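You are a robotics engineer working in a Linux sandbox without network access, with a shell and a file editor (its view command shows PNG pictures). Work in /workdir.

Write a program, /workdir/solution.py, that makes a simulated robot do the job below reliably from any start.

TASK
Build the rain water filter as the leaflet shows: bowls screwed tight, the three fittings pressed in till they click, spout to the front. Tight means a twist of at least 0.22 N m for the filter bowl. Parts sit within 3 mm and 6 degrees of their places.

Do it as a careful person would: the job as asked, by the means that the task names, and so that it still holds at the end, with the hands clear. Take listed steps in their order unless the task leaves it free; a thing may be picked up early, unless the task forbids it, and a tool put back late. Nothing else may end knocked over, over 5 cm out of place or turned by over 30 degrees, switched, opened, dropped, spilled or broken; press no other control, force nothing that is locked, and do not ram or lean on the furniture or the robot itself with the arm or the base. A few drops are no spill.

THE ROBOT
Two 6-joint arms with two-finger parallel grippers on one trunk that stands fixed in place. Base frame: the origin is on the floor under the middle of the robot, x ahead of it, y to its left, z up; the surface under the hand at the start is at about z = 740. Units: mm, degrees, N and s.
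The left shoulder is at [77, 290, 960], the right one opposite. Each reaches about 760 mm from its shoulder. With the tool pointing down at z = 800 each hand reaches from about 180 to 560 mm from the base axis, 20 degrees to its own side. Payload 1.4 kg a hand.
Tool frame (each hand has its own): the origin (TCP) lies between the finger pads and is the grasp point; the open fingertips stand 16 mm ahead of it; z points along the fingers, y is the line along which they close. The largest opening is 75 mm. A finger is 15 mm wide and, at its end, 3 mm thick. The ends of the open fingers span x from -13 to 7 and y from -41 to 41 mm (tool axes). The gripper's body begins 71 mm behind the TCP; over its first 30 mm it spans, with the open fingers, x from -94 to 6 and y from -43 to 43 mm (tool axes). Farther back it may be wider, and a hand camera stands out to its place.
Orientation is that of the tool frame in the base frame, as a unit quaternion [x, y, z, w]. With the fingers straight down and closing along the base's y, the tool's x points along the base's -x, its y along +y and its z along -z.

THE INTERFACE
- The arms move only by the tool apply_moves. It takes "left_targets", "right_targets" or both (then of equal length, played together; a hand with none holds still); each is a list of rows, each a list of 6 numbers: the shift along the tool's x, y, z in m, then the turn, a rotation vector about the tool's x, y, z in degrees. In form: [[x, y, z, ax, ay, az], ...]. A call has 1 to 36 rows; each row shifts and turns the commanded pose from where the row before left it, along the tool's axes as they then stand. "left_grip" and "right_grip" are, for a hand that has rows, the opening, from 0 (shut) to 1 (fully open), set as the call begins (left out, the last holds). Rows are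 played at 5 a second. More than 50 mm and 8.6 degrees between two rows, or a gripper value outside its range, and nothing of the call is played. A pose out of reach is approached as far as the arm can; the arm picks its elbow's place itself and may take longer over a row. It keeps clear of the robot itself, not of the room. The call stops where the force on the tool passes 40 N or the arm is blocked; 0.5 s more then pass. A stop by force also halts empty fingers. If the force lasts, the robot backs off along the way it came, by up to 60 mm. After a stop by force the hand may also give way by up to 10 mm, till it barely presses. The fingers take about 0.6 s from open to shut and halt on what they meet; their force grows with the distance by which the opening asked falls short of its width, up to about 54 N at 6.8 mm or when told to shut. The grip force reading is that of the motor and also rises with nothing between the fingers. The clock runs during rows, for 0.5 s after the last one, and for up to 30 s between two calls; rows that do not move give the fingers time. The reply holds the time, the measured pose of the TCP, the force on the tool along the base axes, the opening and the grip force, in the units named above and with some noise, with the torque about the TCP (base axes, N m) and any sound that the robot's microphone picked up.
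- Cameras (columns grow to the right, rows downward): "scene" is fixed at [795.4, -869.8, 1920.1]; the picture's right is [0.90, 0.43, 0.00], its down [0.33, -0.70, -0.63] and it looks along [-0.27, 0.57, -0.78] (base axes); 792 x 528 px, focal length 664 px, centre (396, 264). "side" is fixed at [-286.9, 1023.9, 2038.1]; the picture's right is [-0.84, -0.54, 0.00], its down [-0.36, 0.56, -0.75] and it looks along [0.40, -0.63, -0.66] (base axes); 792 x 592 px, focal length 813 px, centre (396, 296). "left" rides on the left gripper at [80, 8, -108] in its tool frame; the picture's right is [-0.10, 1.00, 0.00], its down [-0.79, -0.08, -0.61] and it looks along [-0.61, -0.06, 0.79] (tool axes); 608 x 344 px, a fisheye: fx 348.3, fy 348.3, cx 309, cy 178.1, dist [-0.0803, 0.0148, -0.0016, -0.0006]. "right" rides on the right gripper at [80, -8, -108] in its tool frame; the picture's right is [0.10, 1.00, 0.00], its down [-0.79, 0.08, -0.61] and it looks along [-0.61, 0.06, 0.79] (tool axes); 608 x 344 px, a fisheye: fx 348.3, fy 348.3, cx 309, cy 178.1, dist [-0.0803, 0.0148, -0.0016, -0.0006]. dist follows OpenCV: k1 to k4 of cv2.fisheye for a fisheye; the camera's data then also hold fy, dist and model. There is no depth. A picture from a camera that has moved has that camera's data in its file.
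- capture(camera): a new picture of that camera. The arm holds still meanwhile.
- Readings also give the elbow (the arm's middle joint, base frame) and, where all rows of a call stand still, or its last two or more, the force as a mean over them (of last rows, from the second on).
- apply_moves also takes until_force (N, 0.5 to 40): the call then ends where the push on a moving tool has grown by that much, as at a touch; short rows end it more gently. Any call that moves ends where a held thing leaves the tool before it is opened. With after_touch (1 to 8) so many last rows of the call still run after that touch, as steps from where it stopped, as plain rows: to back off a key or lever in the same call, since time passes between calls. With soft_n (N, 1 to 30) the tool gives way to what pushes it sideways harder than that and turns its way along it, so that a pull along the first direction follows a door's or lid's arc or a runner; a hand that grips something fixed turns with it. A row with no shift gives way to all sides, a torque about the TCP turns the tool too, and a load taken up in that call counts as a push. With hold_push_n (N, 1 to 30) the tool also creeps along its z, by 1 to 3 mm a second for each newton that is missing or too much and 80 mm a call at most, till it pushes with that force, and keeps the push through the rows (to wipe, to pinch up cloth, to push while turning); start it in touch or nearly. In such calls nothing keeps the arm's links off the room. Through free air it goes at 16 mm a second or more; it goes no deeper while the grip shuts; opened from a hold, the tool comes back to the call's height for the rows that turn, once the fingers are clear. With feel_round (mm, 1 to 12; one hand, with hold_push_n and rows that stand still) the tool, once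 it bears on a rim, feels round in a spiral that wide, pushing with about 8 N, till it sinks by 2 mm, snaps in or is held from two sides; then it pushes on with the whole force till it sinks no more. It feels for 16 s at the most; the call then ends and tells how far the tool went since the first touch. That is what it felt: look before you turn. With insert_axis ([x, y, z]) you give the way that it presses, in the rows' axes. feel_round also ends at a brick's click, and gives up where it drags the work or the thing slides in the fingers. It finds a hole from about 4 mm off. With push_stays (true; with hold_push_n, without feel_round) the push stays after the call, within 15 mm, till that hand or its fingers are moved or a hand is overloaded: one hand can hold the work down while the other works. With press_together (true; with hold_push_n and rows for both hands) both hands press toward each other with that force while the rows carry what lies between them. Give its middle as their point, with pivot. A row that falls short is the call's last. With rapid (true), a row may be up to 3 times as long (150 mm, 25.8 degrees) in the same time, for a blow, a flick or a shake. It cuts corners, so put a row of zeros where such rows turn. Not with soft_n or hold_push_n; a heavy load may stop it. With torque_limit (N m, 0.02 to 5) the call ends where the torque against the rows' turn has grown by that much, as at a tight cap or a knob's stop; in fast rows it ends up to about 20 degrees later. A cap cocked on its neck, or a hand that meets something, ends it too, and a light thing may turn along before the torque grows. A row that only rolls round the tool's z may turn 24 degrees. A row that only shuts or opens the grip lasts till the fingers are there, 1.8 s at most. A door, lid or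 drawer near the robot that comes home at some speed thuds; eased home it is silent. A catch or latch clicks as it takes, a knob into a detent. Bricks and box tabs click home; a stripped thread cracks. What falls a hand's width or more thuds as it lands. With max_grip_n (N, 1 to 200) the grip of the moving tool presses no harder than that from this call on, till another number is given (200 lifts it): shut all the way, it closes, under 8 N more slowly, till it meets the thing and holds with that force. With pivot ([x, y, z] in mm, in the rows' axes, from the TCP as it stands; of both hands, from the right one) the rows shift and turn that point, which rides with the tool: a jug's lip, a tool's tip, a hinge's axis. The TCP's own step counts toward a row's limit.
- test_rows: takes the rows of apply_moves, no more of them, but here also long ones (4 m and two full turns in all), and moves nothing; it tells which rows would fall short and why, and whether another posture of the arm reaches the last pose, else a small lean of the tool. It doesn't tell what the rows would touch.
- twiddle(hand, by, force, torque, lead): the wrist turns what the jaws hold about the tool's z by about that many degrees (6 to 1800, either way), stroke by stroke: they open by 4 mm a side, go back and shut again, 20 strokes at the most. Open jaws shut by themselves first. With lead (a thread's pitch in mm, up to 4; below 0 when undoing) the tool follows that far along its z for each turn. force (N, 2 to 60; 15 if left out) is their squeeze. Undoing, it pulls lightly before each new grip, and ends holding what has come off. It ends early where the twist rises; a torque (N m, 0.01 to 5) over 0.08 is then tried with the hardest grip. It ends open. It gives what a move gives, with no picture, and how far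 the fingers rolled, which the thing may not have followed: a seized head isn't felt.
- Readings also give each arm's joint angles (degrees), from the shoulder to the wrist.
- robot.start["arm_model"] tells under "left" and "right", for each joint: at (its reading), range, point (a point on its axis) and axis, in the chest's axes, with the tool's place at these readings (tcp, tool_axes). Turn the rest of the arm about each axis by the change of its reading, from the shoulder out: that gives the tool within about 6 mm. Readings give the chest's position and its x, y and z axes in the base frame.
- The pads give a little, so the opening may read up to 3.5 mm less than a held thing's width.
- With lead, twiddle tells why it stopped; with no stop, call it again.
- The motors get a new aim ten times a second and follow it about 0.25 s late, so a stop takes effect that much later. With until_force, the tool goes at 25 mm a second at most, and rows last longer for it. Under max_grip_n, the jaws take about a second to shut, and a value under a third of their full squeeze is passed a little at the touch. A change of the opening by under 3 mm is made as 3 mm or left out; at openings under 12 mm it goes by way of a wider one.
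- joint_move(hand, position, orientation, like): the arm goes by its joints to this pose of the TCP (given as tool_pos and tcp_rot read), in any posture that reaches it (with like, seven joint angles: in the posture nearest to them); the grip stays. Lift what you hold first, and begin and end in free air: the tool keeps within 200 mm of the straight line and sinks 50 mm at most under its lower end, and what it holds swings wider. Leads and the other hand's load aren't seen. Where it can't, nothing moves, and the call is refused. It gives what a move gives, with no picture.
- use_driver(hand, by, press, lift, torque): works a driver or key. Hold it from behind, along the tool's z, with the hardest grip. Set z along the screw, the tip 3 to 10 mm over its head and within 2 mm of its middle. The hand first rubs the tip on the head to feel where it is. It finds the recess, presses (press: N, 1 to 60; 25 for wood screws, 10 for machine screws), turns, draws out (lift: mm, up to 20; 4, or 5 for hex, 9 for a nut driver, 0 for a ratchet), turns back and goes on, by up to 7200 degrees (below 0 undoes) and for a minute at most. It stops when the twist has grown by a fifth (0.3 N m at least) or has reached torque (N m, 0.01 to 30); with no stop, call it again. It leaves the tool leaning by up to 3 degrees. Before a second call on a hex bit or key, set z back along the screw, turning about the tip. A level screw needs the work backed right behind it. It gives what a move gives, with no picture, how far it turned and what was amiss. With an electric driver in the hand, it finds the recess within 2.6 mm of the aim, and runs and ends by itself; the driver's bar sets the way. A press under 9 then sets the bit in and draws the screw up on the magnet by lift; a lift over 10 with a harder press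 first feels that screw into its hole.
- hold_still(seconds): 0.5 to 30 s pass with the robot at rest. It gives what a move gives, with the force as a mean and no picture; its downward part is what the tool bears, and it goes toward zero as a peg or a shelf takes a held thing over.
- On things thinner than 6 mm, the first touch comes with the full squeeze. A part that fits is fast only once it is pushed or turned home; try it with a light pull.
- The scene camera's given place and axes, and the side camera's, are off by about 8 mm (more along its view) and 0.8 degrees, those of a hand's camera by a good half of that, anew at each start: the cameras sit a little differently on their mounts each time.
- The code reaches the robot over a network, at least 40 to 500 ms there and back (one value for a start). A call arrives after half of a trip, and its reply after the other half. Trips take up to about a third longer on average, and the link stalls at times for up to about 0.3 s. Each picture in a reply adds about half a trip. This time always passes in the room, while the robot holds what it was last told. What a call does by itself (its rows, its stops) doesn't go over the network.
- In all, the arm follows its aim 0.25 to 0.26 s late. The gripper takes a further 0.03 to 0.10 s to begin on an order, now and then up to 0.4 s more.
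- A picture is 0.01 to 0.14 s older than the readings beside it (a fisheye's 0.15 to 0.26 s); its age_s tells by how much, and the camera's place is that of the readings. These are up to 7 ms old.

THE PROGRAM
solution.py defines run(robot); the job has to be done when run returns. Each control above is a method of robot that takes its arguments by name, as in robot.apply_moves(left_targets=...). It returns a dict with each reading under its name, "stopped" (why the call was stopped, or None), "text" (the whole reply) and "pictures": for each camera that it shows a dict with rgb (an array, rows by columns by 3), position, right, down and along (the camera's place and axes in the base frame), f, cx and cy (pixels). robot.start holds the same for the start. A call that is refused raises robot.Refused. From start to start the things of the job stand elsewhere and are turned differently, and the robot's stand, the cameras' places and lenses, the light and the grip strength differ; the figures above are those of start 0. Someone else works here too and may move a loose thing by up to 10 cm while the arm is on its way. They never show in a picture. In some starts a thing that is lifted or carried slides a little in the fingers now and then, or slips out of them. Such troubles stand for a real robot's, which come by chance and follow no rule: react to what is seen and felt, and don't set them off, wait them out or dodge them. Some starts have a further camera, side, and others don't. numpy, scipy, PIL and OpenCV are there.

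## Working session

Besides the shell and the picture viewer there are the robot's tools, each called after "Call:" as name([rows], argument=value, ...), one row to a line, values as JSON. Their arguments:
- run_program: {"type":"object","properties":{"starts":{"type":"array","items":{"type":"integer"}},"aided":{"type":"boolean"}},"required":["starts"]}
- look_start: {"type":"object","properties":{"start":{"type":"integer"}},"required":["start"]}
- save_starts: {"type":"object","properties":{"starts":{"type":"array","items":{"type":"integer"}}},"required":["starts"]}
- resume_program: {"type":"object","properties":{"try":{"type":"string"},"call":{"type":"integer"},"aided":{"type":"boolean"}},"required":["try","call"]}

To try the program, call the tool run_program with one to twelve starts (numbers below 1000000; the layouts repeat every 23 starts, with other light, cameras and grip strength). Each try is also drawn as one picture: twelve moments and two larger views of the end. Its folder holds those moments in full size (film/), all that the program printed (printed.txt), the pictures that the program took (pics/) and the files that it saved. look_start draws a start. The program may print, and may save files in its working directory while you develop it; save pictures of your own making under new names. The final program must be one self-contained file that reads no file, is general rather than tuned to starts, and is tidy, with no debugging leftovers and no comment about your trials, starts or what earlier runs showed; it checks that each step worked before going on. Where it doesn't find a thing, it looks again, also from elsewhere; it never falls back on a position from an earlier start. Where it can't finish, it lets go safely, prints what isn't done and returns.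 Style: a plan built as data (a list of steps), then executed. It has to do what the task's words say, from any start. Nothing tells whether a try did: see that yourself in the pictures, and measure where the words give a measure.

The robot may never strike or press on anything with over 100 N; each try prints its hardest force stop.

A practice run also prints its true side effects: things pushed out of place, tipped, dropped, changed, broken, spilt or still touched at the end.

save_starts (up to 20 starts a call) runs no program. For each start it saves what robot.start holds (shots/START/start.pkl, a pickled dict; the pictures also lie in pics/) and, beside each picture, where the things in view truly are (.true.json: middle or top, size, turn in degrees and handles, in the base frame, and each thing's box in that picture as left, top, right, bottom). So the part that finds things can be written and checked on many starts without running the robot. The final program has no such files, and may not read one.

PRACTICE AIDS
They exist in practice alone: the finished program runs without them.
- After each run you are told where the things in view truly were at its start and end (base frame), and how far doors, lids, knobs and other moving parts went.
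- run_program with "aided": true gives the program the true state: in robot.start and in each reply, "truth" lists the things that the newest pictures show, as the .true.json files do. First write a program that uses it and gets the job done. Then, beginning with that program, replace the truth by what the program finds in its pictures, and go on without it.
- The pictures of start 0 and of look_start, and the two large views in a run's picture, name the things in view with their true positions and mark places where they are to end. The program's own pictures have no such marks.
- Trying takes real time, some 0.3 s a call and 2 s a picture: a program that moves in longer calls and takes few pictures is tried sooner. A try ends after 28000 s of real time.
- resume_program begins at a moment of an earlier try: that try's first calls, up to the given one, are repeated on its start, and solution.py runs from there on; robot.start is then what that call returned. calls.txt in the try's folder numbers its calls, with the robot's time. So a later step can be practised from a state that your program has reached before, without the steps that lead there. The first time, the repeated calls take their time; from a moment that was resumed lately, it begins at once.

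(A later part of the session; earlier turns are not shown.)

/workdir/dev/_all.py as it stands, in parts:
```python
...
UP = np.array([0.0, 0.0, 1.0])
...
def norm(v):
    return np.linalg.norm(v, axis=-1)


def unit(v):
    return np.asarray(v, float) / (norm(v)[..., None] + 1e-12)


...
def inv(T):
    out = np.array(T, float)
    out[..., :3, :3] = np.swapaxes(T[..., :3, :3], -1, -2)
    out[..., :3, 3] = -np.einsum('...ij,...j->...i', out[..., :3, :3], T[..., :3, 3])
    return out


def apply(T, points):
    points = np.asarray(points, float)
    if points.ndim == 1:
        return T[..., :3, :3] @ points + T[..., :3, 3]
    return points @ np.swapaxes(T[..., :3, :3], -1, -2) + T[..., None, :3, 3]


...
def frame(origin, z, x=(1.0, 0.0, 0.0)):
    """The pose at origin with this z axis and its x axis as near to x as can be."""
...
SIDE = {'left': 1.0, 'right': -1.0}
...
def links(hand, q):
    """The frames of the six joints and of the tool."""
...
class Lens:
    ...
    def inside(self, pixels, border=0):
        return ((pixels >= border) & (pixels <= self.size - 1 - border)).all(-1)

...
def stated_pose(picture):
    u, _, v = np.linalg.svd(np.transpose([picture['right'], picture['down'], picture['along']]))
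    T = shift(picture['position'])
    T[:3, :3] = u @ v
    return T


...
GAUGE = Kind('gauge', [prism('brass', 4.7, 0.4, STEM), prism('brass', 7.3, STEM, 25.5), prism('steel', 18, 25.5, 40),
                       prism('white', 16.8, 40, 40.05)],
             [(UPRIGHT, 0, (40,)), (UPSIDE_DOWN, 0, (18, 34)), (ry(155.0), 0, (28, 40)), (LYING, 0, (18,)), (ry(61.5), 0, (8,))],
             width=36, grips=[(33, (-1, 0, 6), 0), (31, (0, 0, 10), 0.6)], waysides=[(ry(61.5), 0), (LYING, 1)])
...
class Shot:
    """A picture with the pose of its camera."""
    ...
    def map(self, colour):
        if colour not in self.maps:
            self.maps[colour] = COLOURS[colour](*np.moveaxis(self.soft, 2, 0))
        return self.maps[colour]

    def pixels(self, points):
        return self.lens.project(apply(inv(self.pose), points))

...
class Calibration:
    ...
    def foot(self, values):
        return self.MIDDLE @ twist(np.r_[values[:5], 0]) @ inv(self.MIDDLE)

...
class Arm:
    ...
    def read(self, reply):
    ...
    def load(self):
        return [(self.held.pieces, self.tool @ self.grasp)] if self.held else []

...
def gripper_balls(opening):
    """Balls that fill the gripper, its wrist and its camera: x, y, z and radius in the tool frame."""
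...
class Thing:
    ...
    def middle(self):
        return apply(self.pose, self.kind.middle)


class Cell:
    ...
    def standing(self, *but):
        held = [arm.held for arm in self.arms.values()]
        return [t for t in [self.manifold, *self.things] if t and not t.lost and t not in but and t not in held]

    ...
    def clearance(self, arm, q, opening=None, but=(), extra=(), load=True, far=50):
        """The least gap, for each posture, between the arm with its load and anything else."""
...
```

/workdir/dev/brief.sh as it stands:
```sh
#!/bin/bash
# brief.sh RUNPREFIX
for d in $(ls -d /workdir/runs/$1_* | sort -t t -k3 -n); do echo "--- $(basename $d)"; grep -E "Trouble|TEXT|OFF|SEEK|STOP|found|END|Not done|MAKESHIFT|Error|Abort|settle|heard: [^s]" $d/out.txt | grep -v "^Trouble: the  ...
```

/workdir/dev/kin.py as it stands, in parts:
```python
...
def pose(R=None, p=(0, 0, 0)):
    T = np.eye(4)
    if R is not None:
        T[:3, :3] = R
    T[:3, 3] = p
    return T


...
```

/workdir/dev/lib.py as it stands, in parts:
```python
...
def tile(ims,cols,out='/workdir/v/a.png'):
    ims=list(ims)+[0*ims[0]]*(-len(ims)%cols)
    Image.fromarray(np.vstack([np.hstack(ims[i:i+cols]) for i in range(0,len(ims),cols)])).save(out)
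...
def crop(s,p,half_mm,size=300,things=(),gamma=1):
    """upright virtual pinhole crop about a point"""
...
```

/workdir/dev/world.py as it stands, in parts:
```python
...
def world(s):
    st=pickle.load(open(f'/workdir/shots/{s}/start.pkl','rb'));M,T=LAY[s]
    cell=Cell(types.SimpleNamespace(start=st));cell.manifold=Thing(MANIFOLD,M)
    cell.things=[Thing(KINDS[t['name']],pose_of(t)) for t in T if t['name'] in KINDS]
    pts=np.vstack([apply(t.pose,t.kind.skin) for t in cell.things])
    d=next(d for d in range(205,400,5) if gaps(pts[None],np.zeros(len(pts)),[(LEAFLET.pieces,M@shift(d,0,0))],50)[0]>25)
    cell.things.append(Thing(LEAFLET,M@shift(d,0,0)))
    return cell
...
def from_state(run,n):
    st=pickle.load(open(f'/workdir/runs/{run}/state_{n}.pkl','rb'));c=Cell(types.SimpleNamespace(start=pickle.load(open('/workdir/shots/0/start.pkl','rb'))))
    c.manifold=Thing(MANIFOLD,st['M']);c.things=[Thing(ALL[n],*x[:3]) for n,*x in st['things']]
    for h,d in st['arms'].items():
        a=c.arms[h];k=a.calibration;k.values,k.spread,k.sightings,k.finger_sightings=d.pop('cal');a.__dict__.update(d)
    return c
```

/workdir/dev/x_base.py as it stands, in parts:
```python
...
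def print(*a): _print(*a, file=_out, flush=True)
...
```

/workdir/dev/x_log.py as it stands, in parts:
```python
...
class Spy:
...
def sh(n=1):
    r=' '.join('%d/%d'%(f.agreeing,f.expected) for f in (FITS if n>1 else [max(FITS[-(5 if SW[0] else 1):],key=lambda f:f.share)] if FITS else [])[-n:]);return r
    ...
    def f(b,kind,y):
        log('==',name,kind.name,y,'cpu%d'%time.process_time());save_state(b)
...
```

Call:
run_program(starts=[4,11,12,14,15,16], aided=true)

```text
start 4: the program ran to its end; ended at 1920 s after 833 calls; force stops 0; side effects: none; picture: runs/026_start4/film.png
truly, at the start (base frame, mm): rubber seal middle [387.0, 92.0, 759.0], turned -97.0 degrees; pleated cartridge middle [673.0, 112.0, 781.0], turned -40.0 degrees; rubber seal middle [376.0, 2.0, 759.0], turned -97.0 degrees; carbon cartridge middle [607.0, 300.0, 781.0], turned 99.0 degrees; rubber seal middle [364.0, -87.0, 759.0], turned -97.0 degrees; resin cartridge middle [581.0, 203.0, 781.0], turned -2.0 degrees; filter bowl middle [605.0, -423.0, 789.0], turned -76.0 degrees; filter bowl middle [422.0, -547.0, 789.0], turned -91.0 degrees; filter bowl middle [487.0, -449.0, 768.0], turned -4.0 degrees; hose tail middle [312.0, -261.0, 750.0], turned -76.0 degrees; pressure gauge middle [293.0, -218.0, 760.0], turned -70.0 degrees; outlet spout middle [368.0, -398.0, 775.0], turned -28.0 degrees; fittings holder middle [376.0, -314.0, 751.0], turned -88.0 degrees; seal rest middle [376.0, 2.0, 748.0], turned -97.0 degrees
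truly, at the end (base frame, mm): rubber seal middle [539.0, -55.0, 775.0], turned -113.0 degrees; pleated cartridge middle [540.0, -55.0, 813.0], turned -64.0 degrees; rubber seal middle [539.0, -150.0, 775.0], turned 76.0 degrees; carbon cartridge middle [539.0, -150.0, 813.0], turned 64.0 degrees; rubber seal middle [540.0, -245.0, 775.0], turned 176.0 degrees; resin cartridge middle [540.0, -245.0, 813.0], turned -57.0 degrees; filter bowl middle [540.0, -150.0, 827.0], turned -91.0 degrees; filter bowl middle [540.0, -55.0, 827.0], turned -101.0 degrees; filter bowl middle [540.0, -245.0, 827.0], turned 157.0 degrees; hose tail middle [540.0, 57.0, 798.0], turned 140.0 degrees; pressure gauge middle [540.0, 10.0, 794.0], turned -77.0 degrees; outlet spout middle [519.0, -318.0, 800.0], turned -90.0 degrees; fittings holder middle [363.0, -336.0, 751.0], turned -90.0 degrees

start 11: the program ran to its end; ended at 1987 s after 811 calls; force stops 0; side effects: none; picture: runs/026_start11/film.png
truly, at the start (base frame, mm): rubber seal middle [367.0, 146.0, 759.0], turned -92.0 degrees; pleated cartridge middle [676.0, -75.0, 781.0], turned 164.0 degrees; rubber seal middle [363.0, 56.0, 759.0], turned -92.0 degrees; carbon cartridge middle [532.0, 248.0, 781.0], turned -25.0 degrees; rubber seal middle [360.0, -34.0, 759.0], turned -92.0 degrees; resin cartridge middle [664.0, 205.0, 781.0], turned 124.0 degrees; filter bowl middle [689.0, -369.0, 789.0], turned -93.0 degrees; filter bowl middle [487.0, -499.0, 789.0], turned -67.0 degrees; filter bowl middle [464.0, -349.0, 789.0], turned -69.0 degrees; hose tail middle [393.0, -146.0, 750.0], turned -103.0 degrees; pressure gauge middle [478.0, -121.0, 760.0], turned -107.0 degrees; outlet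 spout middle [356.0, -307.0, 764.0], turned 59.0 degrees; fittings holder middle [365.0, -231.0, 751.0], turned -80.0 degrees; seal rest middle [363.0, 56.0, 748.0], turned -92.0 degrees
truly, at the end (base frame, mm): rubber seal middle [590.0, -5.0, 775.0], turned -71.0 degrees; pleated cartridge middle [590.0, -5.0, 813.0], turned 169.0 degrees; rubber seal middle [590.0, -100.0, 775.0], turned -85.0 degrees; carbon cartridge middle [590.0, -100.0, 813.0], turned -65.0 degrees; rubber seal middle [590.0, -195.0, 775.0], turned 169.0 degrees; resin cartridge middle [589.0, -195.0, 813.0], turned 65.0 degrees; filter bowl middle [590.0, -195.0, 827.0], turned -98.0 degrees; filter bowl middle [590.0, -100.0, 827.0], turned -80.0 degrees; filter bowl middle [590.0, -5.0, 827.0], turned -77.0 degrees; hose tail middle [590.0, 107.0, 798.0], turned -154.0 degrees; pressure gauge middle [590.0, 60.0, 794.0], turned -118.0 degrees; outlet spout middle [587.0, -289.0, 801.0], turned -7.0 degrees; fittings holder middle [362.0, -233.0, 751.0], turned -78.0 degrees; leaflet middle [852.0, -93.0, 873.0], turned -87.0 degrees; seal rest middle [362.0, 56.0, 748.0], turned -92.0 degrees

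start 12: the program ran to its end; ended at 1569 s after 716 calls; force stops 0; side effects: none; picture: runs/026_start12/film.png
truly, at the start (base frame, mm): rubber seal middle [377.0, 103.0, 759.0], turned -98.0 degrees; pleated cartridge middle [399.0, 339.0, 781.0], turned 105.0 degrees; rubber seal middle [365.0, 14.0, 759.0], turned -98.0 degrees; carbon cartridge middle [446.0, 267.0, 781.0], turned 148.0 degrees; rubber seal middle [353.0, -75.0, 759.0], turned -98.0 degrees; resin cartridge middle [553.0, 176.0, 781.0], turned 9.0 degrees; filter bowl middle [635.0, -375.0, 768.0], turned 178.0 degrees; filter bowl middle [548.0, -497.0, 768.0], turned 1.0 degrees; filter bowl middle [423.0, -426.0, 789.0], turned -81.0 degrees; hose tail middle [565.0, -135.0, 750.0], turned -8.0 degrees; pressure gauge middle [251.0, -270.0, 760.0], turned 121.0 degrees; outlet spout middle [397.0, -310.0, 748.0], turned 97.0 degrees; seal rest middle [365.0, 14.0, 748.0], turned -98.0 degrees; fittings holder middle [320.0, -260.0, 751.0], turned -90.0 degrees
truly, at the end (base frame, mm): rubber seal middle [489.0, -5.0, 775.0], turned -73.0 degrees; pleated cartridge middle [490.0, -5.0, 813.0], turned 84.0 degrees; rubber seal middle [490.0, -100.0, 775.0], turned -109.0 degrees; carbon cartridge middle [490.0, -101.0, 813.0], turned 67.0 degrees; rubber seal middle [491.0, -195.0, 775.0], turned -114.0 degrees; resin cartridge middle [489.0, -195.0, 813.0], turned -36.0 degrees; filter bowl middle [490.0, -100.0, 827.0], turned -94.0 degrees; filter bowl middle [490.0, -195.0, 827.0], turned 158.0 degrees; filter bowl middle [490.0, -5.0, 827.0], turned -90.0 degrees; hose tail middle [490.0, 107.0, 798.0], turned -171.0 degrees; pressure gauge middle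 [231.0, -336.0, 760.0], turned -154.0 degrees; outlet spout middle [397.0, -310.0, 748.0], turned 97.0 degrees; fittings holder middle [320.0, -260.0, 751.0], turned -90.0 degrees; seal rest middle [366.0, 15.0, 748.0], turned -97.0 degrees

start 14: the program ran to its end; ended at 1800 s after 719 calls; force stops 0; side effects: none; picture: runs/026_start14/film.png
truly, at the start (base frame, mm): rubber seal middle [427.0, 297.0, 759.0], turned -90.0 degrees; pleated cartridge middle [706.0, 181.0, 781.0], turned 39.0 degrees; rubber seal middle [427.0, 207.0, 759.0], turned -90.0 degrees; carbon cartridge middle [541.0, 280.0, 781.0], turned -132.0 degrees; rubber seal middle [426.0, 117.0, 759.0], turned -90.0 degrees; resin cartridge middle [301.0, 233.0, 781.0], turned -104.0 degrees; filter bowl middle [614.0, -342.0, 789.0], turned -87.0 degrees; filter bowl middle [496.0, -453.0, 789.0], turned -125.0 degrees; filter bowl middle [488.0, -346.0, 789.0], turned -63.0 degrees; hose tail middle [295.0, -286.0, 750.0], turned -49.0 degrees; pressure gauge middle [466.0, -18.0, 760.0], turned -30.0 degrees; outlet spout middle [387.0, -347.0, 775.0], turned -26.0 degrees; fittings holder middle [392.0, -262.0, 751.0], turned -86.0 degrees; seal rest middle [427.0, 207.0, 748.0], turned -90.0 degrees
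truly, at the end (base frame, mm): rubber seal middle [539.0, 45.0, 775.0], turned 124.0 degrees; pleated cartridge middle [540.0, 45.0, 813.0], turned 31.0 degrees; rubber seal middle [540.0, -51.0, 775.0], turned -141.0 degrees; carbon cartridge middle [540.0, -50.0, 813.0], turned -174.0 degrees; rubber seal middle [540.0, -145.0, 775.0], turned -123.0 degrees; resin cartridge middle [541.0, -145.0, 813.0], turned -154.0 degrees; filter bowl middle [540.0, -145.0, 827.0], turned -96.0 degrees; filter bowl middle [540.0, -50.0, 827.0], turned -136.0 degrees; filter bowl middle [540.0, 45.0, 827.0], turned -67.0 degrees; hose tail middle [540.0, 157.0, 798.0], turned 166.0 degrees; pressure gauge middle [540.0, 110.0, 794.0], turned -96.0 degrees; outlet spout middle [519.0, -219.0, 800.0], turned -89.0 degrees; fittings holder middle [392.0, -263.0, 751.0], turned -85.0 degrees; seal rest middle [425.0, 206.0, 748.0], turned -90.0 degrees

start 15: the program ran to its end; ended at 1971 s after 757 calls; force stops 0; side effects: none; picture: runs/026_start15/film.png
truly, at the start (base frame, mm): rubber seal middle [347.0, 179.0, 759.0], turned -93.0 degrees; pleated cartridge middle [557.0, 286.0, 781.0], turned -129.0 degrees; rubber seal middle [342.0, 89.0, 759.0], turned -93.0 degrees; carbon cartridge middle [643.0, 39.0, 781.0], turned 12.0 degrees; rubber seal middle [337.0, -1.0, 759.0], turned -93.0 degrees; resin cartridge middle [511.0, 202.0, 781.0], turned -12.0 degrees; filter bowl middle [609.0, -352.0, 789.0], turned -54.0 degrees; filter bowl middle [492.0, -526.0, 789.0], turned -60.0 degrees; filter bowl middle [469.0, -406.0, 789.0], turned -90.0 degrees; hose tail middle [434.0, 126.0, 750.0], turned 136.0 degrees; pressure gauge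 middle [295.0, -410.0, 760.0], turned 17.0 degrees; outlet spout middle [447.0, -297.0, 748.0], turned 33.0 degrees; seal rest middle [342.0, 89.0, 748.0], turned -93.0 degrees; fittings holder middle [370.0, -260.0, 751.0], turned -90.0 degrees
truly, at the end (base frame, mm): rubber seal middle [541.0, -5.0, 775.0], turned 115.0 degrees; pleated cartridge middle [540.0, -5.0, 813.0], turned -166.0 degrees; rubber seal middle [540.0, -99.0, 775.0], turned 169.0 degrees; carbon cartridge middle [540.0, -100.0, 813.0], turned 1.0 degrees; rubber seal middle [540.0, -194.0, 775.0], turned 173.0 degrees; resin cartridge middle [540.0, -195.0, 813.0], turned -48.0 degrees; filter bowl middle [540.0, -195.0, 827.0], turned -69.0 degrees; filter bowl middle [540.0, -100.0, 827.0], turned -78.0 degrees; filter bowl middle [540.0, -5.0, 827.0], turned -104.0 degrees; hose tail middle [540.0, 107.0, 798.0], turned 88.0 degrees; pressure gauge middle [540.0, 60.0, 794.0], turned 94.0 degrees; outlet spout middle [519.0, -268.0, 800.0], turned -90.0 degrees; fittings holder middle [370.0, -260.0, 751.0], turned -90.0 degrees

start 16: the program ran to its end; ended at 2440 s after 915 calls; force stops 0; side effects: none; picture: runs/026_start16/film.png
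truly, at the start (base frame, mm): rubber seal middle [375.0, 349.0, 759.0], turned -94.0 degrees; pleated cartridge middle [613.0, 250.0, 781.0], turned 0.0 degrees; rubber seal middle [369.0, 259.0, 759.0], turned -94.0 degrees; carbon cartridge middle [565.0, 307.0, 781.0], turned -161.0 degrees; rubber seal middle [363.0, 169.0, 759.0], turned -94.0 degrees; resin cartridge middle [544.0, 397.0, 781.0], turned -172.0 degrees; filter bowl middle [523.0, -262.0, 789.0], turned -90.0 degrees; filter bowl middle [473.0, -419.0, 789.0], turned -112.0 degrees; filter bowl middle [386.0, -326.0, 789.0], turned -70.0 degrees; hose tail middle [417.0, -177.0, 750.0], turned -115.0 degrees; pressure gauge middle [598.0, -110.0, 760.0], turned 22.0 degrees; outlet spout middle [294.0, -229.0, 748.0], turned -105.0 degrees; seal rest middle [369.0, 259.0, 748.0], turned -94.0 degrees; fittings holder middle [337.0, -137.0, 751.0], turned -79.0 degrees
truly, at the end (base frame, mm): rubber seal middle [491.0, 0.0, 775.0], turned -21.0 degrees; pleated cartridge middle [490.0, 95.0, 813.0], turned -13.0 degrees; rubber seal middle [490.0, 95.0, 775.0], turned -164.0 degrees; carbon cartridge middle [490.0, 0.0, 813.0], turned 166.0 degrees; rubber seal middle [489.0, -95.0, 775.0], turned -112.0 degrees; resin cartridge middle [490.0, -96.0, 813.0], turned 152.0 degrees; filter bowl middle [490.0, 0.0, 827.0], turned -103.0 degrees; filter bowl middle [490.0, 95.0, 827.0], turned -128.0 degrees; filter bowl middle [490.0, -95.0, 827.0], turned -80.0 degrees; hose tail middle [490.0, 207.0, 798.0], turned 86.0 degrees; pressure gauge middle [490.0, 160.0, 794.0], turned 74.0 degrees; outlet spout middle [469.0, -168.0, 800.0], turned -89.0 degrees; seal rest middle [365.0,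 260.0, 748.0], turned -95.0 degrees; fittings holder middle [340.0, -137.0, 751.0], turned -77.0 degrees
```

```bash
cd /workdir; dev/brief.sh 026 22
```

```text
--- 026_start4
  71  186    settle [[1.0,0.4,2.4],[-0.5,-0.3,2.0],[0.5,-0.8,2.1],[0.4,-2.1,1.9]] F [0.7,-1.3,5.7]
 103  250    settle [[1.5,0.5,3.1],[-0.0,-0.4,2.7],[-1.0,-1.9,2.8],[1.0,0.0,2.7],[1.4,-1.5,2.7]] F [0.4,-0.2,6.6]
 351  817    settle [[-1.3,-0.6,-2.9]] F [0.5,-1.1,2.3]
 499 1162    settle [[3.5,5.1,18.4],[2.3,4.2,19.3],[1.2,1.8,19.3],[2.9,2.1,19.8],[3.5,2.1,19.8],[3.8,1.9,19.9]] F [-1.2,5.8,20.0]
 653 1506  SEEK hose tail at[385,-540,750] tilt90 | true-est[-7.0,7.0,0.2] tilt90 0/63
 660 1528   found at[377,-534,750] tilt90 | true-est[1.0,1.3,-0.1] tilt90 116/145
 681 1569    settle [[4.5,4.5,16.4],[5.0,-0.7,17.5],[2.2,3.2,16.5],[8.2,2.9,14.1],[0.9,2.3,12.3],[0.7,1.6,12.1]] F [-2.1,6.4,17.6]
Trouble: something has moved near the gauge.
 724 1666  SEEK fittings holder at[374,-286,750] tilt1 yaw92 | true-est[-9.9,-50.7,0.8] tilt0 yaw-90 55/70
 736 1710   found at[363,-337,752] tilt1 yaw90 | true-est[1.2,-0.2,-1.3] tilt0 yaw-90 301/352
 736 1710  SEEK spout at[369,-399,774] tilt4 yaw-26 | true-est[-15.7,-22.5,-0.0] tilt8 yaw-29 301/352
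 742 1729   found at[353,-422,774] tilt9 yaw-28 | true-est[-0.4,0.3,0.0] tilt8 yaw-29 79/180
 833 1920 END pics 95 cpu80
--- 026_start11
  95  261    settle [[-0.7,0.2,-2.3],[1.2,-0.3,-2.4],[0.8,1.0,1.0],[-0.9,0.5,2.5]] F [-2.3,-2.2,2.3]
Trouble: a pose is out of reach of the right arm.
Trouble: the seal is not where it was.
 136  345  SEEK seal at[590,-5,790] tilt0 | true-est[0.0,-0.0,-14.6] tilt0 14/168
 142  358   found at[589,-5,776] tilt0 | true-est[1.1,0.5,-1.2] tilt0 163/354
Trouble: the fingers have not got the bowl.
 242  596  SEEK bowl at[487,-500,791] tilt0 | true-est[76.6,-45.0,-1.5] tilt0 103/337
 252  628   found at[565,-547,790] tilt0 | true-est[-0.9,2.1,-1.0] tilt0 231/356
 729 1810    settle [[-1.7,1.1,-5.8],[0.3,-0.8,2.5]] F [1.7,0.6,2.7]
Trouble: there is no grasp for the spout in its seat.
Trouble: there is no grasp for the spout in its seat.
Trouble: there is no grasp for the spout in its seat.
    if b.troubles>MAXT:raise Abort()
<run_path>.Abort
 811 1987 END pics 85 cpu68
--- 026_start12
 358  802    settle [[2.2,-2.9,-4.0],[-1.5,-0.6,-2.3]] F [-1.0,-1.2,1.8]
 630 1397    OFF r aim [15.6,43.1,76.1,55.4,83.0,-68.5] d [-0.4,1.3,-1.6,-1.2,1.1,5.0] F [-6.5,-1.8,0.2] 3
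Trouble: the fingers have not got the gauge.
 695 1532  SEEK gauge at[249,-269,760] tilt0 | true-est[2.5,-1.1,0.0] tilt0 80/103
 700 1549 TEXT right hand out of reach, approached as far as the arm can: row 8 (row 8: the arm would meet the robot's body; short by 6.0 mm and 2.0 degrees)
 706 1557  SEEK gauge at[249,-269,760] tilt0 | true-est[-17.5,-67.1,0.0] tilt180 80/103
    if b.troubles>MAXT:raise Abort()
<run_path>.Abort
 716 1569 END pics 75 cpu76
--- 026_start14
  59  169    settle [[0.9,0.3,2.9],[1.4,0.4,2.5],[0.2,-0.4,2.6],[-1.2,0.2,2.6],[-0.9,-1.5,2.5]] F [1.7,-0.5,5.1]
 477 1186    settle [[-1.3,-0.6,-2.7]] F [0.2,-0.8,2.3]
Trouble: the hose tail is not where it was.
 587 1468  SEEK hose tail at[296,-287,749] tilt90 | true-est[1.9,-89.4,1.5] tilt90 0/146
 598 1504   found at[296,-377,750] tilt90 | true-est[1.7,1.0,0.4] tilt90 112/135
 719 1800 END pics 81 cpu69
--- 026_start15
 659 1718    settle [[-3.4,-2.4,-3.6],[0.1,1.7,1.2],[1.3,1.1,2.5],[0.9,0.9,2.2]] F [1.6,0.4,2.6]
 666 1732  SEEK gauge at[540,60,797] tilt0 | true-est[0.0,0.0,-2.1] tilt0 18/62
 673 1759   found at[541,60,794] tilt0 | true-est[-0.8,0.3,1.4] tilt0 70/128
 735 1914  SEEK spout at[522,-258,802] tilt1 yaw-119 | true-est[-2.2,-3.3,-0.6] tilt2 yaw-107 71/128
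 741 1933   found at[519,-263,802] tilt3 yaw-107 | true-est[-0.4,0.5,-0.7] tilt3 yaw-108 121/165
 757 1971 END pics 83 cpu73
--- 026_start16
 103  290    settle [[0.9,-2.0,2.8],[0.0,-0.5,2.7],[-1.4,-2.1,2.5],[-2.3,-1.8,2.6],[-1.8,-0.9,2.6]] F [0.3,-2.6,9.2]
Trouble: the seal is not where it was.
 124  339  SEEK seal at[314,488,743] tilt0 | true-est[-46.1,28.2,-0.4] tilt0 8/151
 134  375   found at[267,518,744] tilt0 | true-est[0.5,-2.5,-0.7] tilt0 293/314
 195  522 STOP stopped in row 7 (left hand): the held thing left the tool
 198  528  SEEK carbon cartridge at[572,311,781] tilt0 | true-est[-6.7,-3.8,-0.0] tilt0 197/232
 209  555   found at[631,348,760] tilt90 | true-est[-2.0,-2.5,-2.4] tilt90 227/243
 237  619  SEEK carbon cartridge at[295,490,758] tilt90 | true-est[15.0,4.0,0.3] tilt90 4/89
 244  644   found at[309,496,758] tilt90 | true-est[1.3,-1.9,0.2] tilt90 187/276
 636 1704    OFF r aim [26.4,45.7,70.5,50.7,83.4,-30.9] d [0.2,-1.0,2.0,-2.1,1.0,6.3] F [8.4,1.7,2.0] 8
 731 1946 TEXT the left forearm leant on something, up to 8 N
 742 1968    settle [[15.1,-4.8,34.7],[16.3,-5.3,32.7],[16.9,-5.5,31.2],[15.9,-5.8,29.9],[15.5,-5.9,28.6],[16.3,-6.1,27.9]] F [-5.9,5.9,17.5]
Trouble: the fingers have not got the gauge.
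 748 1980  SEEK gauge at[294,48,754] tilt62 | true-est[2.7,-0.6,-0.7] tilt61 42/93
 754 2002   found at[281,48,765] tilt155 | true-est[12.7,3.4,-11.5] tilt61 47/110
Trouble: the gauge is not where it was.
 763 2038  SEEK gauge at[281,48,765] tilt155 | true-est[12.7,3.4,-11.5] tilt61 10/85
 770 2068   found at[293,51,755] tilt62 | true-est[1.3,-0.2,-1.6] tilt61 21/79
 787 2105 TEXT hardest press of base, trunk or arm so far: 32 N
 794 2119    settle [[5.2,0.7,19.9],[3.4,-1.2,19.9],[5.8,0.4,20.1],[4.5,-1.9,20.3],[5.7,-1.4,20.3],[5.3,-0.9,21.4]] F [-10.5,7.9,16.5]
Trouble: the fingers have not got the gauge.
 800 2131  SEEK gauge at[292,51,755] tilt62 | true-est[2.3,-0.3,-1.7] tilt61 45/90
```

```bash
cd /workdir; awk '$1>=485 && $1<=520' runs/026_start4/out.txt | cut -c1-190; echo; awk '$1>=640 && $1<=760' runs/026_start4/out.txt | cut -c1-190; cat runs/026_start16/printed.txt | tail -5
```

```text
 485 1138   aim at[381,-539,769] tilt91 | true-est[1.6,2.8,0.4] tilt91 208/350
 499 1162    settle [[3.5,5.1,18.4],[2.3,4.2,19.3],[1.2,1.8,19.3],[2.9,2.1,19.8],[3.5,2.1,19.8],[3.8,1.9,19.9]] F [-1.2,5.8,20.0]
 500 1164   gripped 50.8 miss [-1.5,0.3,22.1] 
 504 1176   inhand [1.3] [1.0,0.4,3.7] 65/163 81/182 o50.8 at[538,-242,910] tilt3 | true-est[-2.2,0.7,1.1] tilt3 bias [0.5,0.1,0.8]
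 506 1178   inhand [0.0] [-0.1,0.1,0.2] 70/184 52/163 o50.8 at[538,-246,924] tilt0 | true-est[-2.5,0.3,0.9] tilt1 bias None
 506 1178   lower r q[9,24,116,-1,99,10] tilt44 roll-1 o75 to [540.0,-245.0,786.8]

 643 1489   inhand [-0.7] [0.4,0.1,-0.7] 31/48 39/54 o18.6 at[376,-542,789] tilt90 | true-est[0.8,2.1,0.2] tilt90 bias None
 643 1489   lower r q[-30,45,94,43,92,-86] tilt0 roll0 o42 to [373.1,-560.7,749.8]
 648 1499    down [1.0,0.2,-0.3] F [1.6,0.4,4.2]
 653 1506  SEEK hose tail at[385,-540,750] tilt90 | true-est[-7.0,7.0,0.2] tilt90 0/63
 660 1528   found at[377,-534,750] tilt90 | true-est[1.0,1.3,-0.1] tilt90 116/145
 660 1528   confirm at[377,-534,750] tilt90 | true-est[1.0,1.3,-0.1] tilt90 116/145
 660 1528  take hose tail r q[-16,58,87,49,128,-67] tilt37 roll0 o42
 665 1543   aim at[377,-535,750] tilt90 | true-est[1.2,2.3,0.0] tilt90 112/140
 681 1569    settle [[4.5,4.5,16.4],[5.0,-0.7,17.5],[2.2,3.2,16.5],[8.2,2.9,14.1],[0.9,2.3,12.3],[0.7,1.6,12.1]] F [-2.1,6.4,17.6]
 682 1571   gripped 18.6 miss [-2.2,-6.4,1.5] 
 686 1586   inhand [0.6] [6.6,-0.1,0.5] 9/66 23/61 o18.6 at[530,55,820] tilt2 | true-est[1.9,1.7,-0.7] tilt3 bias [-0.2,1.6,0.6]
 688 1589   inhand [0.5] [-0.1,0.1,0.3] 31/61 33/61 o18.6 at[540,45,823] tilt2 | true-est[1.9,0.9,-1.2] tilt3 bias [0.7,-0.1,0.6]
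 688 1589   lower r q[39,53,82,-2,104,16] tilt50 roll0 o42 to [540.0,57.0,776.9]
 696 1603    push 3 [-3.0,197.2,36.6] F [-0.3,-1.8,4.2]
 696 1603    down [-3.7,0.3,-0.9] F [-0.3,-1.8,4.2]
 701 1611   confirm at[540,57,800] tilt0 | true-est[0.2,0.1,-1.3] tilt0 55/70
 701 1611 == press hose tail 197.0 cpu67
 705 1625   aim at[540,57,800] tilt0 55/70
 710 1635   gripped 10.3 miss [-1.8,-1.6,-1.3] l q[15,64,51,62,67,108] tilt22 roll0 o34
 711 1636    push 6 [-2.5,196.7,33.5] F [-0.2,1.4,8.9]
 712 1638    push 12 [-3.7,197.7,32.0] F [-2.8,2.0,13.4]
 713 1639 heard: snap
 713 1639    push 17 [-4.8,198.9,29.9] F [-4.6,2.7,18.7]
 717 1647 == place gauge 150.0 cpu68
 717 1647  take gauge l q[65,54,77,13,90,7] tilt37 roll0 o58
 722 1663  recover
 724 1666 == place gauge 150.0 cpu68
 724 1666  SEEK fittings holder at[374,-286,750] tilt1 yaw92 | true-est[-9.9,-50.7,0.8] tilt0 yaw-90 55/70
 736 1710   found at[363,-337,752] tilt1 yaw90 | true-est[1.2,-0.2,-1.3] tilt0 yaw-90 301/352
 736 1710  SEEK spout at[369,-399,774] tilt4 yaw-26 | true-est[-15.7,-22.5,-0.0] tilt8 yaw-29 301/352
 742 1729   found at[353,-422,774] tilt9 yaw-28 | true-est[-0.4,0.3,0.0] tilt8 yaw-29 79/180
 742 1729  take gauge l q[65,54,77,13,90,7] tilt37 roll0 o58
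 748 1749   aim at[291,-217,758] tilt0 | true-est[2.5,-1.2,2.2] tilt0 49/103
 753 1758   gripped 34.6 miss [0.5,-0.3,-0.1] 
 756 1770   inhand [-1.1] [-0.4,0.1,-0.2] 40/60 41/58 o34.6 at[536,14,828] tilt1 | true-est[0.9,-0.8,-0.9] tilt2 bias [-0.9,-0.1,-0.0]
 756 1770   lower l q[25,56,64,33,64,-33] tilt37 roll0 o58 to [540.0,10.0,776.9]
```

```bash
cd /workdir; export OMP_NUM_THREADS=1 OPENBLAS_NUM_THREADS=1; grep -n "take bowl" runs/026_start4/out.txt; awk '$1>=440 && $1<=486' runs/026_start4/out.txt | cut -c1-190; python3 dev/show.py 026_start4 full 0 483 485 504 665
```

```text
61: 206  466  take bowl r q[-37,35,103,20,75,-29] tilt30 roll0 o75
75: 332  769  take bowl r q[-14,58,61,35,83,-11] tilt30 roll0 o75
90: 453 1058  take bowl r q[-18,54,75,40,89,-9] tilt14 roll0 o75
97: 479 1116  take bowl r q[-12,62,81,57,135,-61] tilt46 roll0 o75
 444 1042    swing -30 torque 0.56 [3.4,5.4,0.3]
 449 1050    swing -2 torque 0.88 [-0.6,-0.4,1.2]
 453 1058   turned -1111.5 free torque [11.0,13.0,15.0]
 453 1058 == place bowl -105.0 cpu53
 453 1058  take bowl r q[-18,54,75,40,89,-9] tilt14 roll0 o75
 459 1077   aim at[488,-450,769] tilt91 | true-est[-0.8,1.4,-0.9] tilt91 295/377
 466 1090   gripped 54.8 miss [0.3,-0.5,-0.2] 
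 469 1099   inhand [0.1] [1.4,0.3,-0.7] 148/234 146/234 o54.8 at[381,-539,806] tilt91 | true-est[1.4,1.4,0.5] tilt91 bias None
 469 1099   lower r q[-33,44,93,46,78,-89] tilt14 roll0 o75 to [360.4,-582.7,770.0]
 474 1108    down [0.0,0.8,-0.4] F [-1.0,2.0,3.8]
 479 1116   confirm at[382,-536,768] tilt91 | true-est[0.6,0.2,0.6] tilt91 141/162
 479 1116  take bowl r q[-12,62,81,57,135,-61] tilt46 roll0 o75
 485 1138   aim at[381,-539,769] tilt91 | true-est[1.6,2.8,0.4] tilt91 208/350
```

View /workdir/v/a.png

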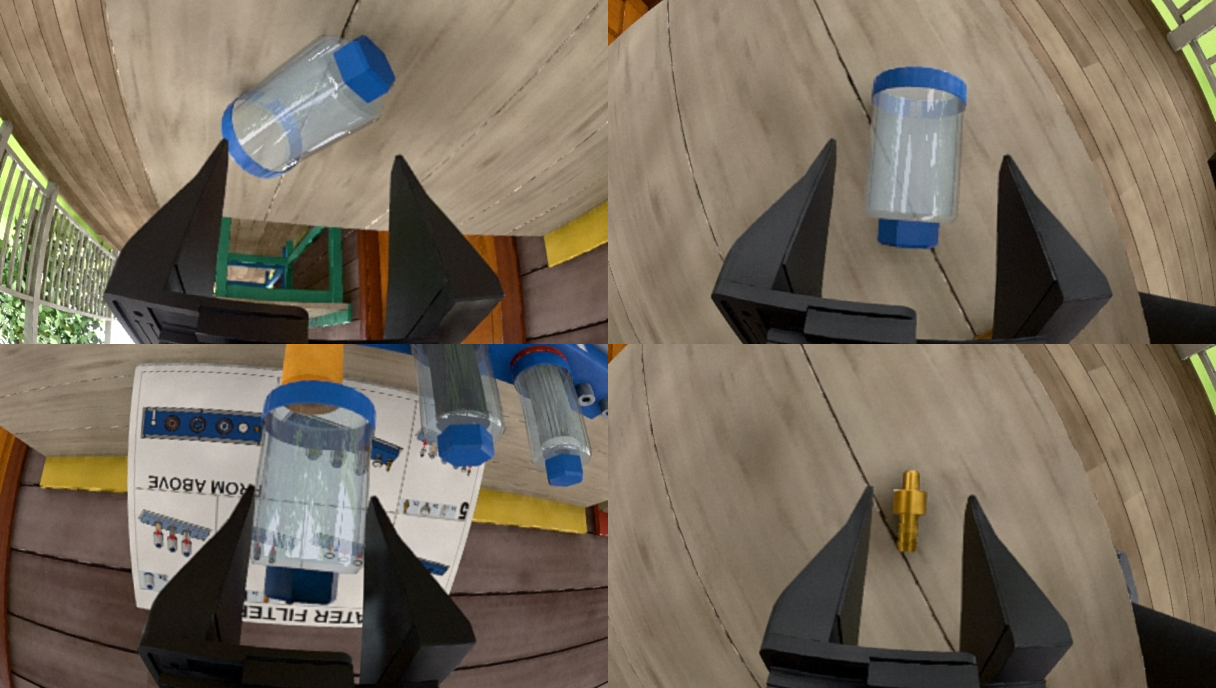

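View /workdir/runs/026_start4/film.png

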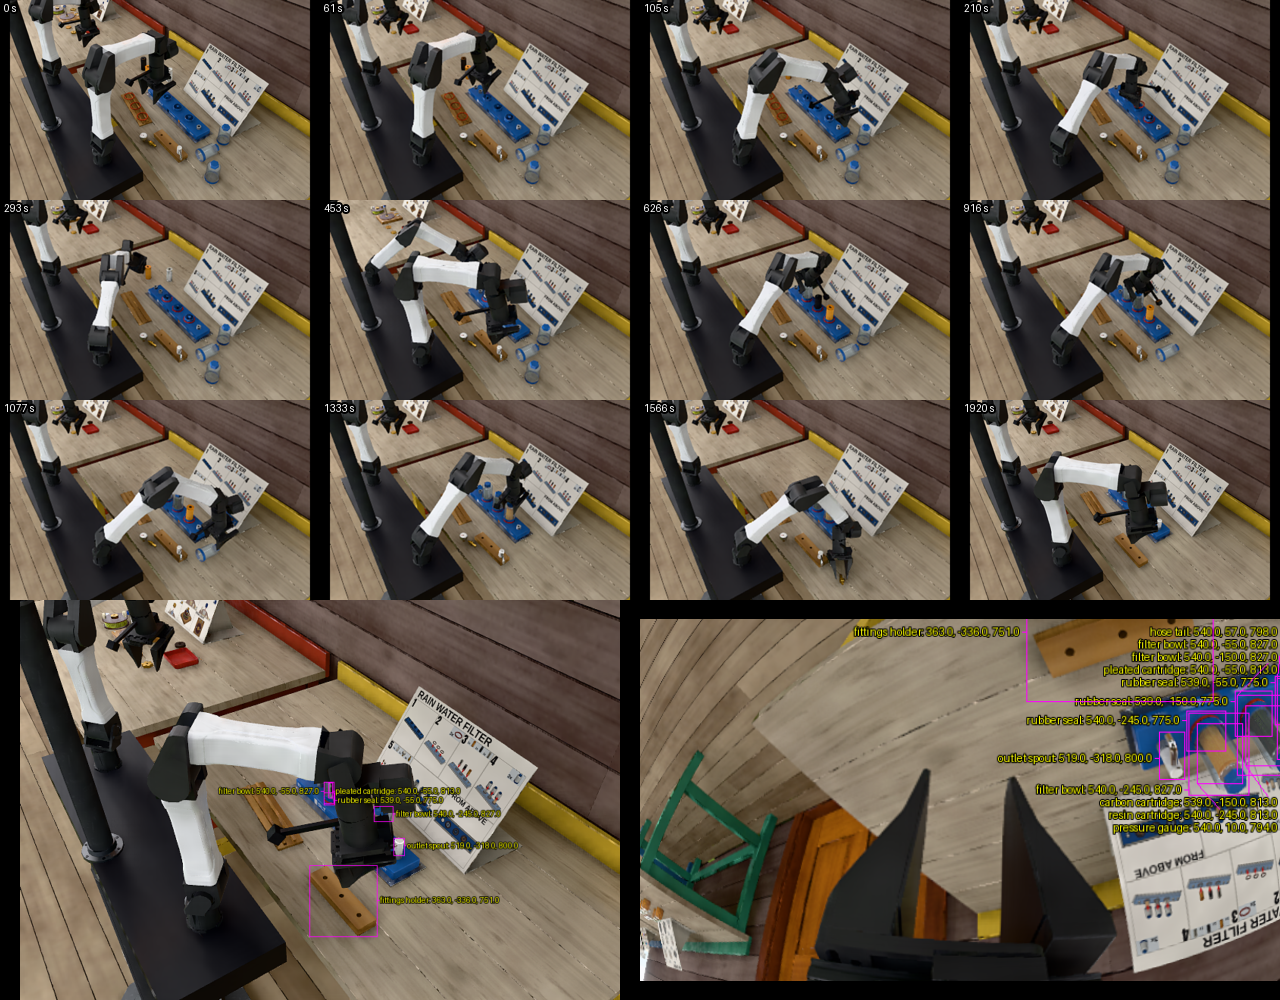

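```bash
cd /workdir; for d in runs/019* runs/020* runs/026*; do echo $d $(sed -n 2,4p $d/out.txt | grep -o "('\(seal \|fitti\|leafl\)', '[^']*')"); done; awk '$1>=715 && $1<=830' runs/026_start16/out.txt | cut -c1-190 | head -40
```

```text
runs/019_start0 ('leafl', '[15.2,-0.2,-5.8]') ('seal ', '[0.7,-0.8,1.4]') ('fitti', '[1.3,-0.5,0.4]')
runs/019_start10 ('leafl', '[13.6,2.1,-5.3]') ('seal ', '[-0.3,-0.4,0.9]') ('fitti', '[0.6,-0.3,0.3]')
runs/019_start2 ('leafl', '[14.0,1.7,-5.2]') ('seal ', '[0.4,-0.2,0.8]') ('fitti', '[1.0,0.2,-0.5]')
runs/019_start6 ('leafl', '[15.4,1.0,-6.4]') ('seal ', '[0.7,-0.2,0.6]') ('fitti', '[-0.3,0.4,1.1]')
runs/020_start1 ('leafl', '[14.3,-1.0,-6.0]') ('seal ', '[0.9,-1.4,1.8]') ('fitti', '[0.2,0.4,0.2]')
runs/020_start3 ('leafl', '[17.0,-0.7,-6.3]') ('seal ', '[1.0,0.2,0.7]') ('fitti', '[0.9,-0.3,-0.2]')
runs/020_start5 ('leafl', '[15.7,-0.0,-6.6]') ('seal ', '[1.0,-0.6,1.7]') ('fitti', '[1.5,1.0,0.7]')
runs/020_start7 ('leafl', '[13.9,0.8,-5.5]') ('seal ', '[1.0,-0.3,0.5]') ('fitti', '[1.2,0.1,-0.4]')
runs/020_start8 ('leafl', '[14.8,1.5,-5.9]') ('seal ', '[-0.5,-0.3,1.0]') ('fitti', '[0.3,0.3,0.2]')
runs/020_start9 ('leafl', '[14.6,-2.1,-6.4]') ('seal ', '[1.3,-0.0,0.4]') ('fitti', '[-0.0,0.7,0.3]')
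runs/026_start11 ('leafl', '[14.8,0.3,-5.3]') ('seal ', '[-0.9,-0.0,0.8]') ('fitti', '[0.1,-0.5,0.5]')
runs/026_start12 ('leafl', '[13.4,0.6,-4.9]') ('seal ', '[0.3,0.1,0.4]') ('fitti', '[1.6,-0.5,-0.8]')
runs/026_start14 ('leafl', '[14.9,-1.5,-5.3]') ('seal ', '[1.4,-0.1,-0.6]') ('fitti', '[0.3,0.5,0.1]')
runs/026_start15 ('leafl', '[17.3,0.3,-6.7]') ('seal ', '[1.0,-0.8,0.5]') ('fitti', '[1.2,-0.3,-0.2]')
runs/026_start16 ('leafl', '[15.3,-0.7,-5.4]') ('seal ', '[0.6,-0.3,0.0]') ('fitti', '[0.3,-0.2,0.7]')
runs/026_start4 ('leafl', '[23.9,-1.0,3.3]') ('seal ', '[0.6,-0.3,0.2]') ('fitti', '[2.1,-27.7,0.8]')
 719 1907    down [-0.0,-0.5,-3.7] F [-2.0,-3.1,1.6]
 724 1917   confirm at[295,48,753] tilt62 | true-est[1.7,-0.6,-0.4] tilt61 49/71
 724 1917  take gauge l q[26,55,87,59,62,53] tilt31 roll0 o58
 730 1944   aim at[294,48,754] tilt62 | true-est[2.7,-0.6,-0.7] tilt61 42/93
 731 1946 TEXT the left forearm leant on something, up to 8 N
 742 1968    settle [[15.1,-4.8,34.7],[16.3,-5.3,32.7],[16.9,-5.5,31.2],[15.9,-5.8,29.9],[15.5,-5.9,28.6],[16.3,-6.1,27.9]] F [-5.9,5.9,17.5]
 743 1970  recover
 748 1980 == place gauge 150.0 cpu80
 748 1980  SEEK gauge at[294,48,754] tilt62 | true-est[2.7,-0.6,-0.7] tilt61 42/93
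 754 2002   found at[281,48,765] tilt155 | true-est[12.7,3.4,-11.5] tilt61 47/110
 754 2002  take gauge r q[43,47,97,37,71,90] tilt20 roll0 o58
 761 2034  recover
 763 2038 == place gauge 150.0 cpu86
 763 2038  SEEK gauge at[281,48,765] tilt155 | true-est[12.7,3.4,-11.5] tilt61 10/85
 770 2068   found at[293,51,755] tilt62 | true-est[1.3,-0.2,-1.6] tilt61 21/79
 770 2068  take gauge l q[24,51,96,52,60,60] tilt31 roll0 o58
 775 2083   aim at[292,51,755] tilt62 | true-est[2.3,-0.3,-1.7] tilt61 45/90
 787 2105 TEXT hardest press of base, trunk or arm so far: 32 N
 794 2119    settle [[5.2,0.7,19.9],[3.4,-1.2,19.9],[5.8,0.4,20.1],[4.5,-1.9,20.3],[5.7,-1.4,20.3],[5.3,-0.9,21.4]] F [-10.5,7.9,16.5]
 795 2122  recover
 800 2131 == place spout -178.0 cpu90
 800 2131  SEEK gauge at[292,51,755] tilt62 | true-est[2.3,-0.3,-1.7] tilt61 45/90
 806 2153   found at[277,9,754] tilt62 | true-est[1.3,0.3,-1.4] tilt61 0/110
 806 2153  take spout r q[15,19,139,12,90,33] tilt9 roll6 o43
 812 2182   aim at[293,-228,747] tilt90 yaw-15 | true-est[1.0,-1.2,1.2] tilt90 yaw-105 131/266
 817 2193   gripped 19.8 miss [-0.4,0.7,-0.3] 
 820 2202   inhand [-1.4] [-0.5,-0.1,0.4] 52/135 50/134 o19.8 at[335,-470,787] tilt91 yaw-90 | true-est[0.3,0.8,1.7] tilt90 yaw177 bias None
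 820 2202   lower r q[-35,29,122,18,94,57] tilt10 roll7 o43 to [355.0,-495.0,750.8]
 825 2214    down [-0.6,0.4,-0.5] F [0.4,0.3,5.0]
 830 2223   confirm at[334,-470,748] tilt90 yaw-90 | true-est[-1.0,-0.4,0.0] tilt90 yaw179 66/125
 830 2223  take spout r q[-13,34,123,18,138,74] tilt45 roll-7 o33
```

```bash
cd /workdir; export OMP_NUM_THREADS=1 OPENBLAS_NUM_THREADS=1; cat > /tmp/a.py <<'E'
exec(open('/workdir/dev/world.py').read())
c=from_state('026_start16',748);a=c.arms['left']
for t in c.standing():print(t.kind.name,t.middle.round())
for q in ([26,55,87,59,62,53],[24,51,96,52,60,60]):
    q=np.array(q,float);v=a.calibration.values
    F=[a.calibration.foot(v)@T for T in links('left',q+v[5:11])]
    print([f[:3,3].round().tolist() for f in F]);print(F[6][:3,:3],c.clearance(a,q,58,[t for t in c.things if t.kind is GAUGE]))
E
python3 /tmp/a.py; grep -h "leant" runs/*/out.txt | head; ls runs/026_start16/film; python3 dev/show.py 026_start16 full 0 730 775
```

```text
manifold [485.   5. 763.]
leaflet [742.   8. 878.]
bowl [485.  -5. 827.]
bowl [485.  90. 827.]
bowl [ 485. -100.  827.]
pleated cartridge [485.  90. 814.]
carbon cartridge [485.  -5. 814.]
resin cartridge [ 485. -100.  813.]
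seal rest [363. 254. 748.]
fittings holder [ 332. -142.  750.]
seal [484.  90. 775.]
seal [ 484. -100.  776.]
seal [485.  -5. 776.]
hose tail [485. 202. 798.]
spout [ 288. -234.  748.]
[[36.0, 296.0, 959.0], [54.0, 288.0, 960.0], [247.0, 191.0, 1112.0], [427.0, 103.0, 958.0], [408.0, 113.0, 888.0], [408.0, 113.0, 888.0], [304.0, 47.0, 768.0]]
[[-0.73 -0.53 -0.43]
 [-0.45  0.85 -0.28]
 [ 0.52 -0.01 -0.86]] [-55.25]
[[36.0, 296.0, 959.0], [54.0, 288.0, 960.0], [241.0, 203.0, 1126.0], [411.0, 127.0, 956.0], [394.0, 136.0, 885.0], [394.0, 136.0, 885.0], [298.0, 55.0, 767.0]]
[[-0.65 -0.65 -0.4 ]
 [-0.55  0.76 -0.34]
 [ 0.53  0.   -0.85]] [-54.99]
 731 1946 TEXT the left forearm leant on something, up to 8 N
00_0s.png
01_54s.png
02_115s.png
03_214s.png
04_347s.png
05_544s.png
06_842s.png
07_1045s.png
08_1302s.png
09_1608s.png
10_1988s.png
11_2440s.png
```

View /workdir/runs/026_start16/film.png

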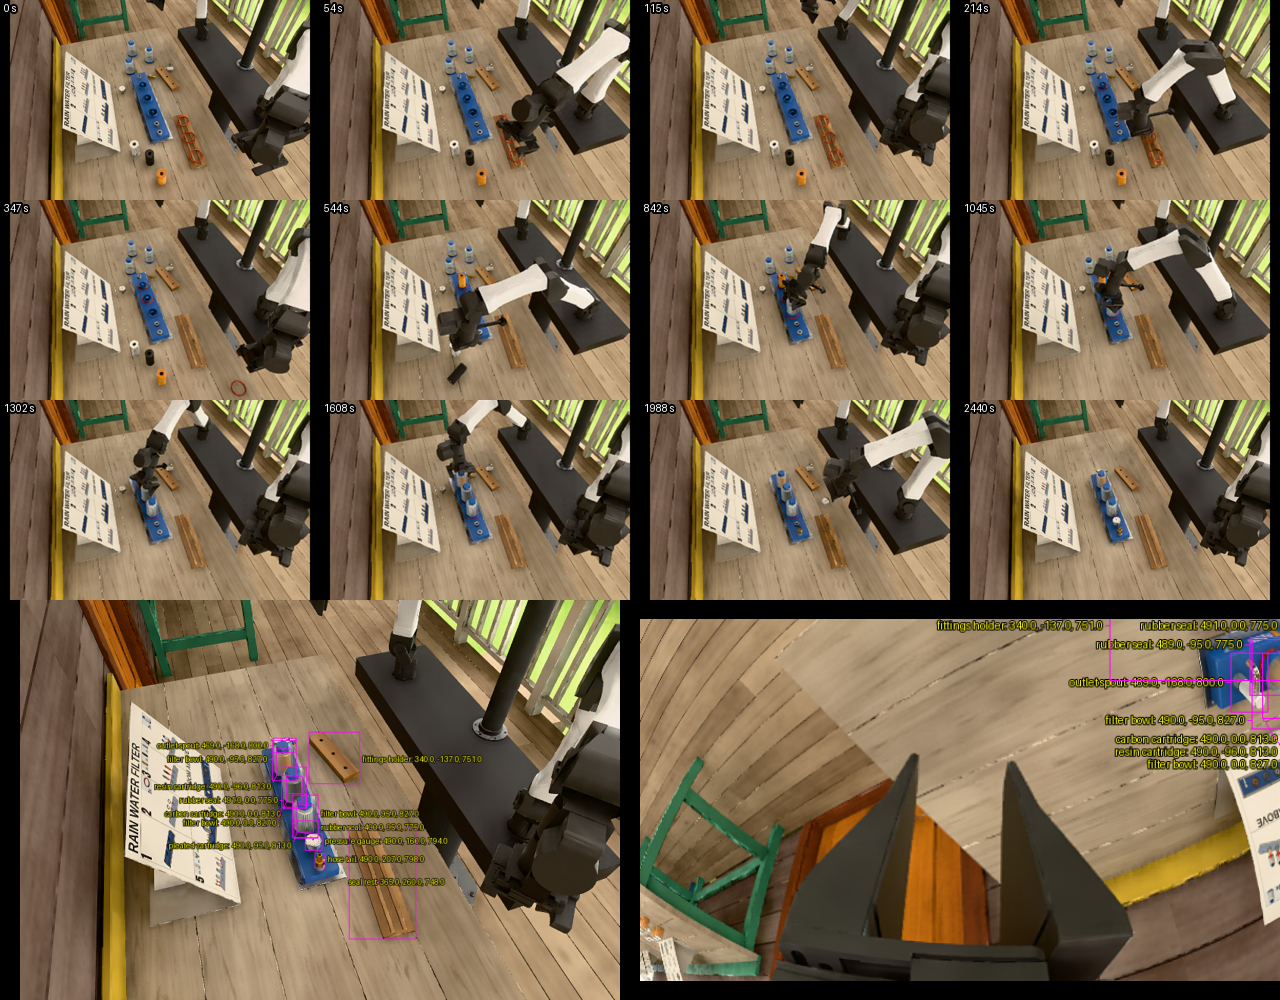

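```bash
cd /workdir; export OMP_NUM_THREADS=1 OPENBLAS_NUM_THREADS=1; cat > dev/t36.py <<'E'
exec(open('/workdir/dev/lib.py').read())
ims=[]
def balls(hand,q):
    F=links(hand,q);B=gripper_balls(75);out=[(apply(F[6],b[:3]),b[3],(0,255,0)) for b in B if b[2]<-60]
    e,w=F[2][:3,3],F[3][:3,3]
    out+=[(w+(e-w)*s,r,(255,255,0)) for s,r in((0,45),(.25,45),(.5,40))]
    out+=[(apply(F[3],p),r,(255,0,255)) for p,r in EXTRA]
    return out
EXTRA=[((45,0,-74),40),((75,0,-74),40),((60,0,-30),36)]
for s in map(int,sys.argv[1:]):
    st=pickle.load(open(f'/workdir/shots/{s}/start.pkl','rb'))
    for cam in('scene','side'):
        if cam not in st['pictures']:continue
        p=st['pictures'][cam];sh=Shot(p,stated_pose(p),[]);sh.rgb=p['rgb']
        for hand in SIDE:
            q=np.delete(st[hand+'_joint angles'],2);F=links(hand,q);c=F[4][:3,3];v=unit(c-sh.pose[:3,3])
            if not sh.lens.inside(sh.pixels(c),50) or abs(v@F[4][:3,0])>.55:continue
            im=crop(sh,c,190,400,gamma=.55);V=frame(sh.pose[:3,3],v,np.cross(v,UP));k=190/norm(c-sh.pose[:3,3])
            for b,r,col in balls(hand,q):
                X=apply(inv(V),b);cv2.circle(im,tuple(int(a) for a in X[:2]/X[2]/k*200+200),int(r/X[2]/k*200),col,1)
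            ims.append(im)
print(len(ims));tile(ims[:6],3)
E
python3 dev/t36.py 0 1 2 3 4 5 6 7 8 9 10
```

```text
20
```

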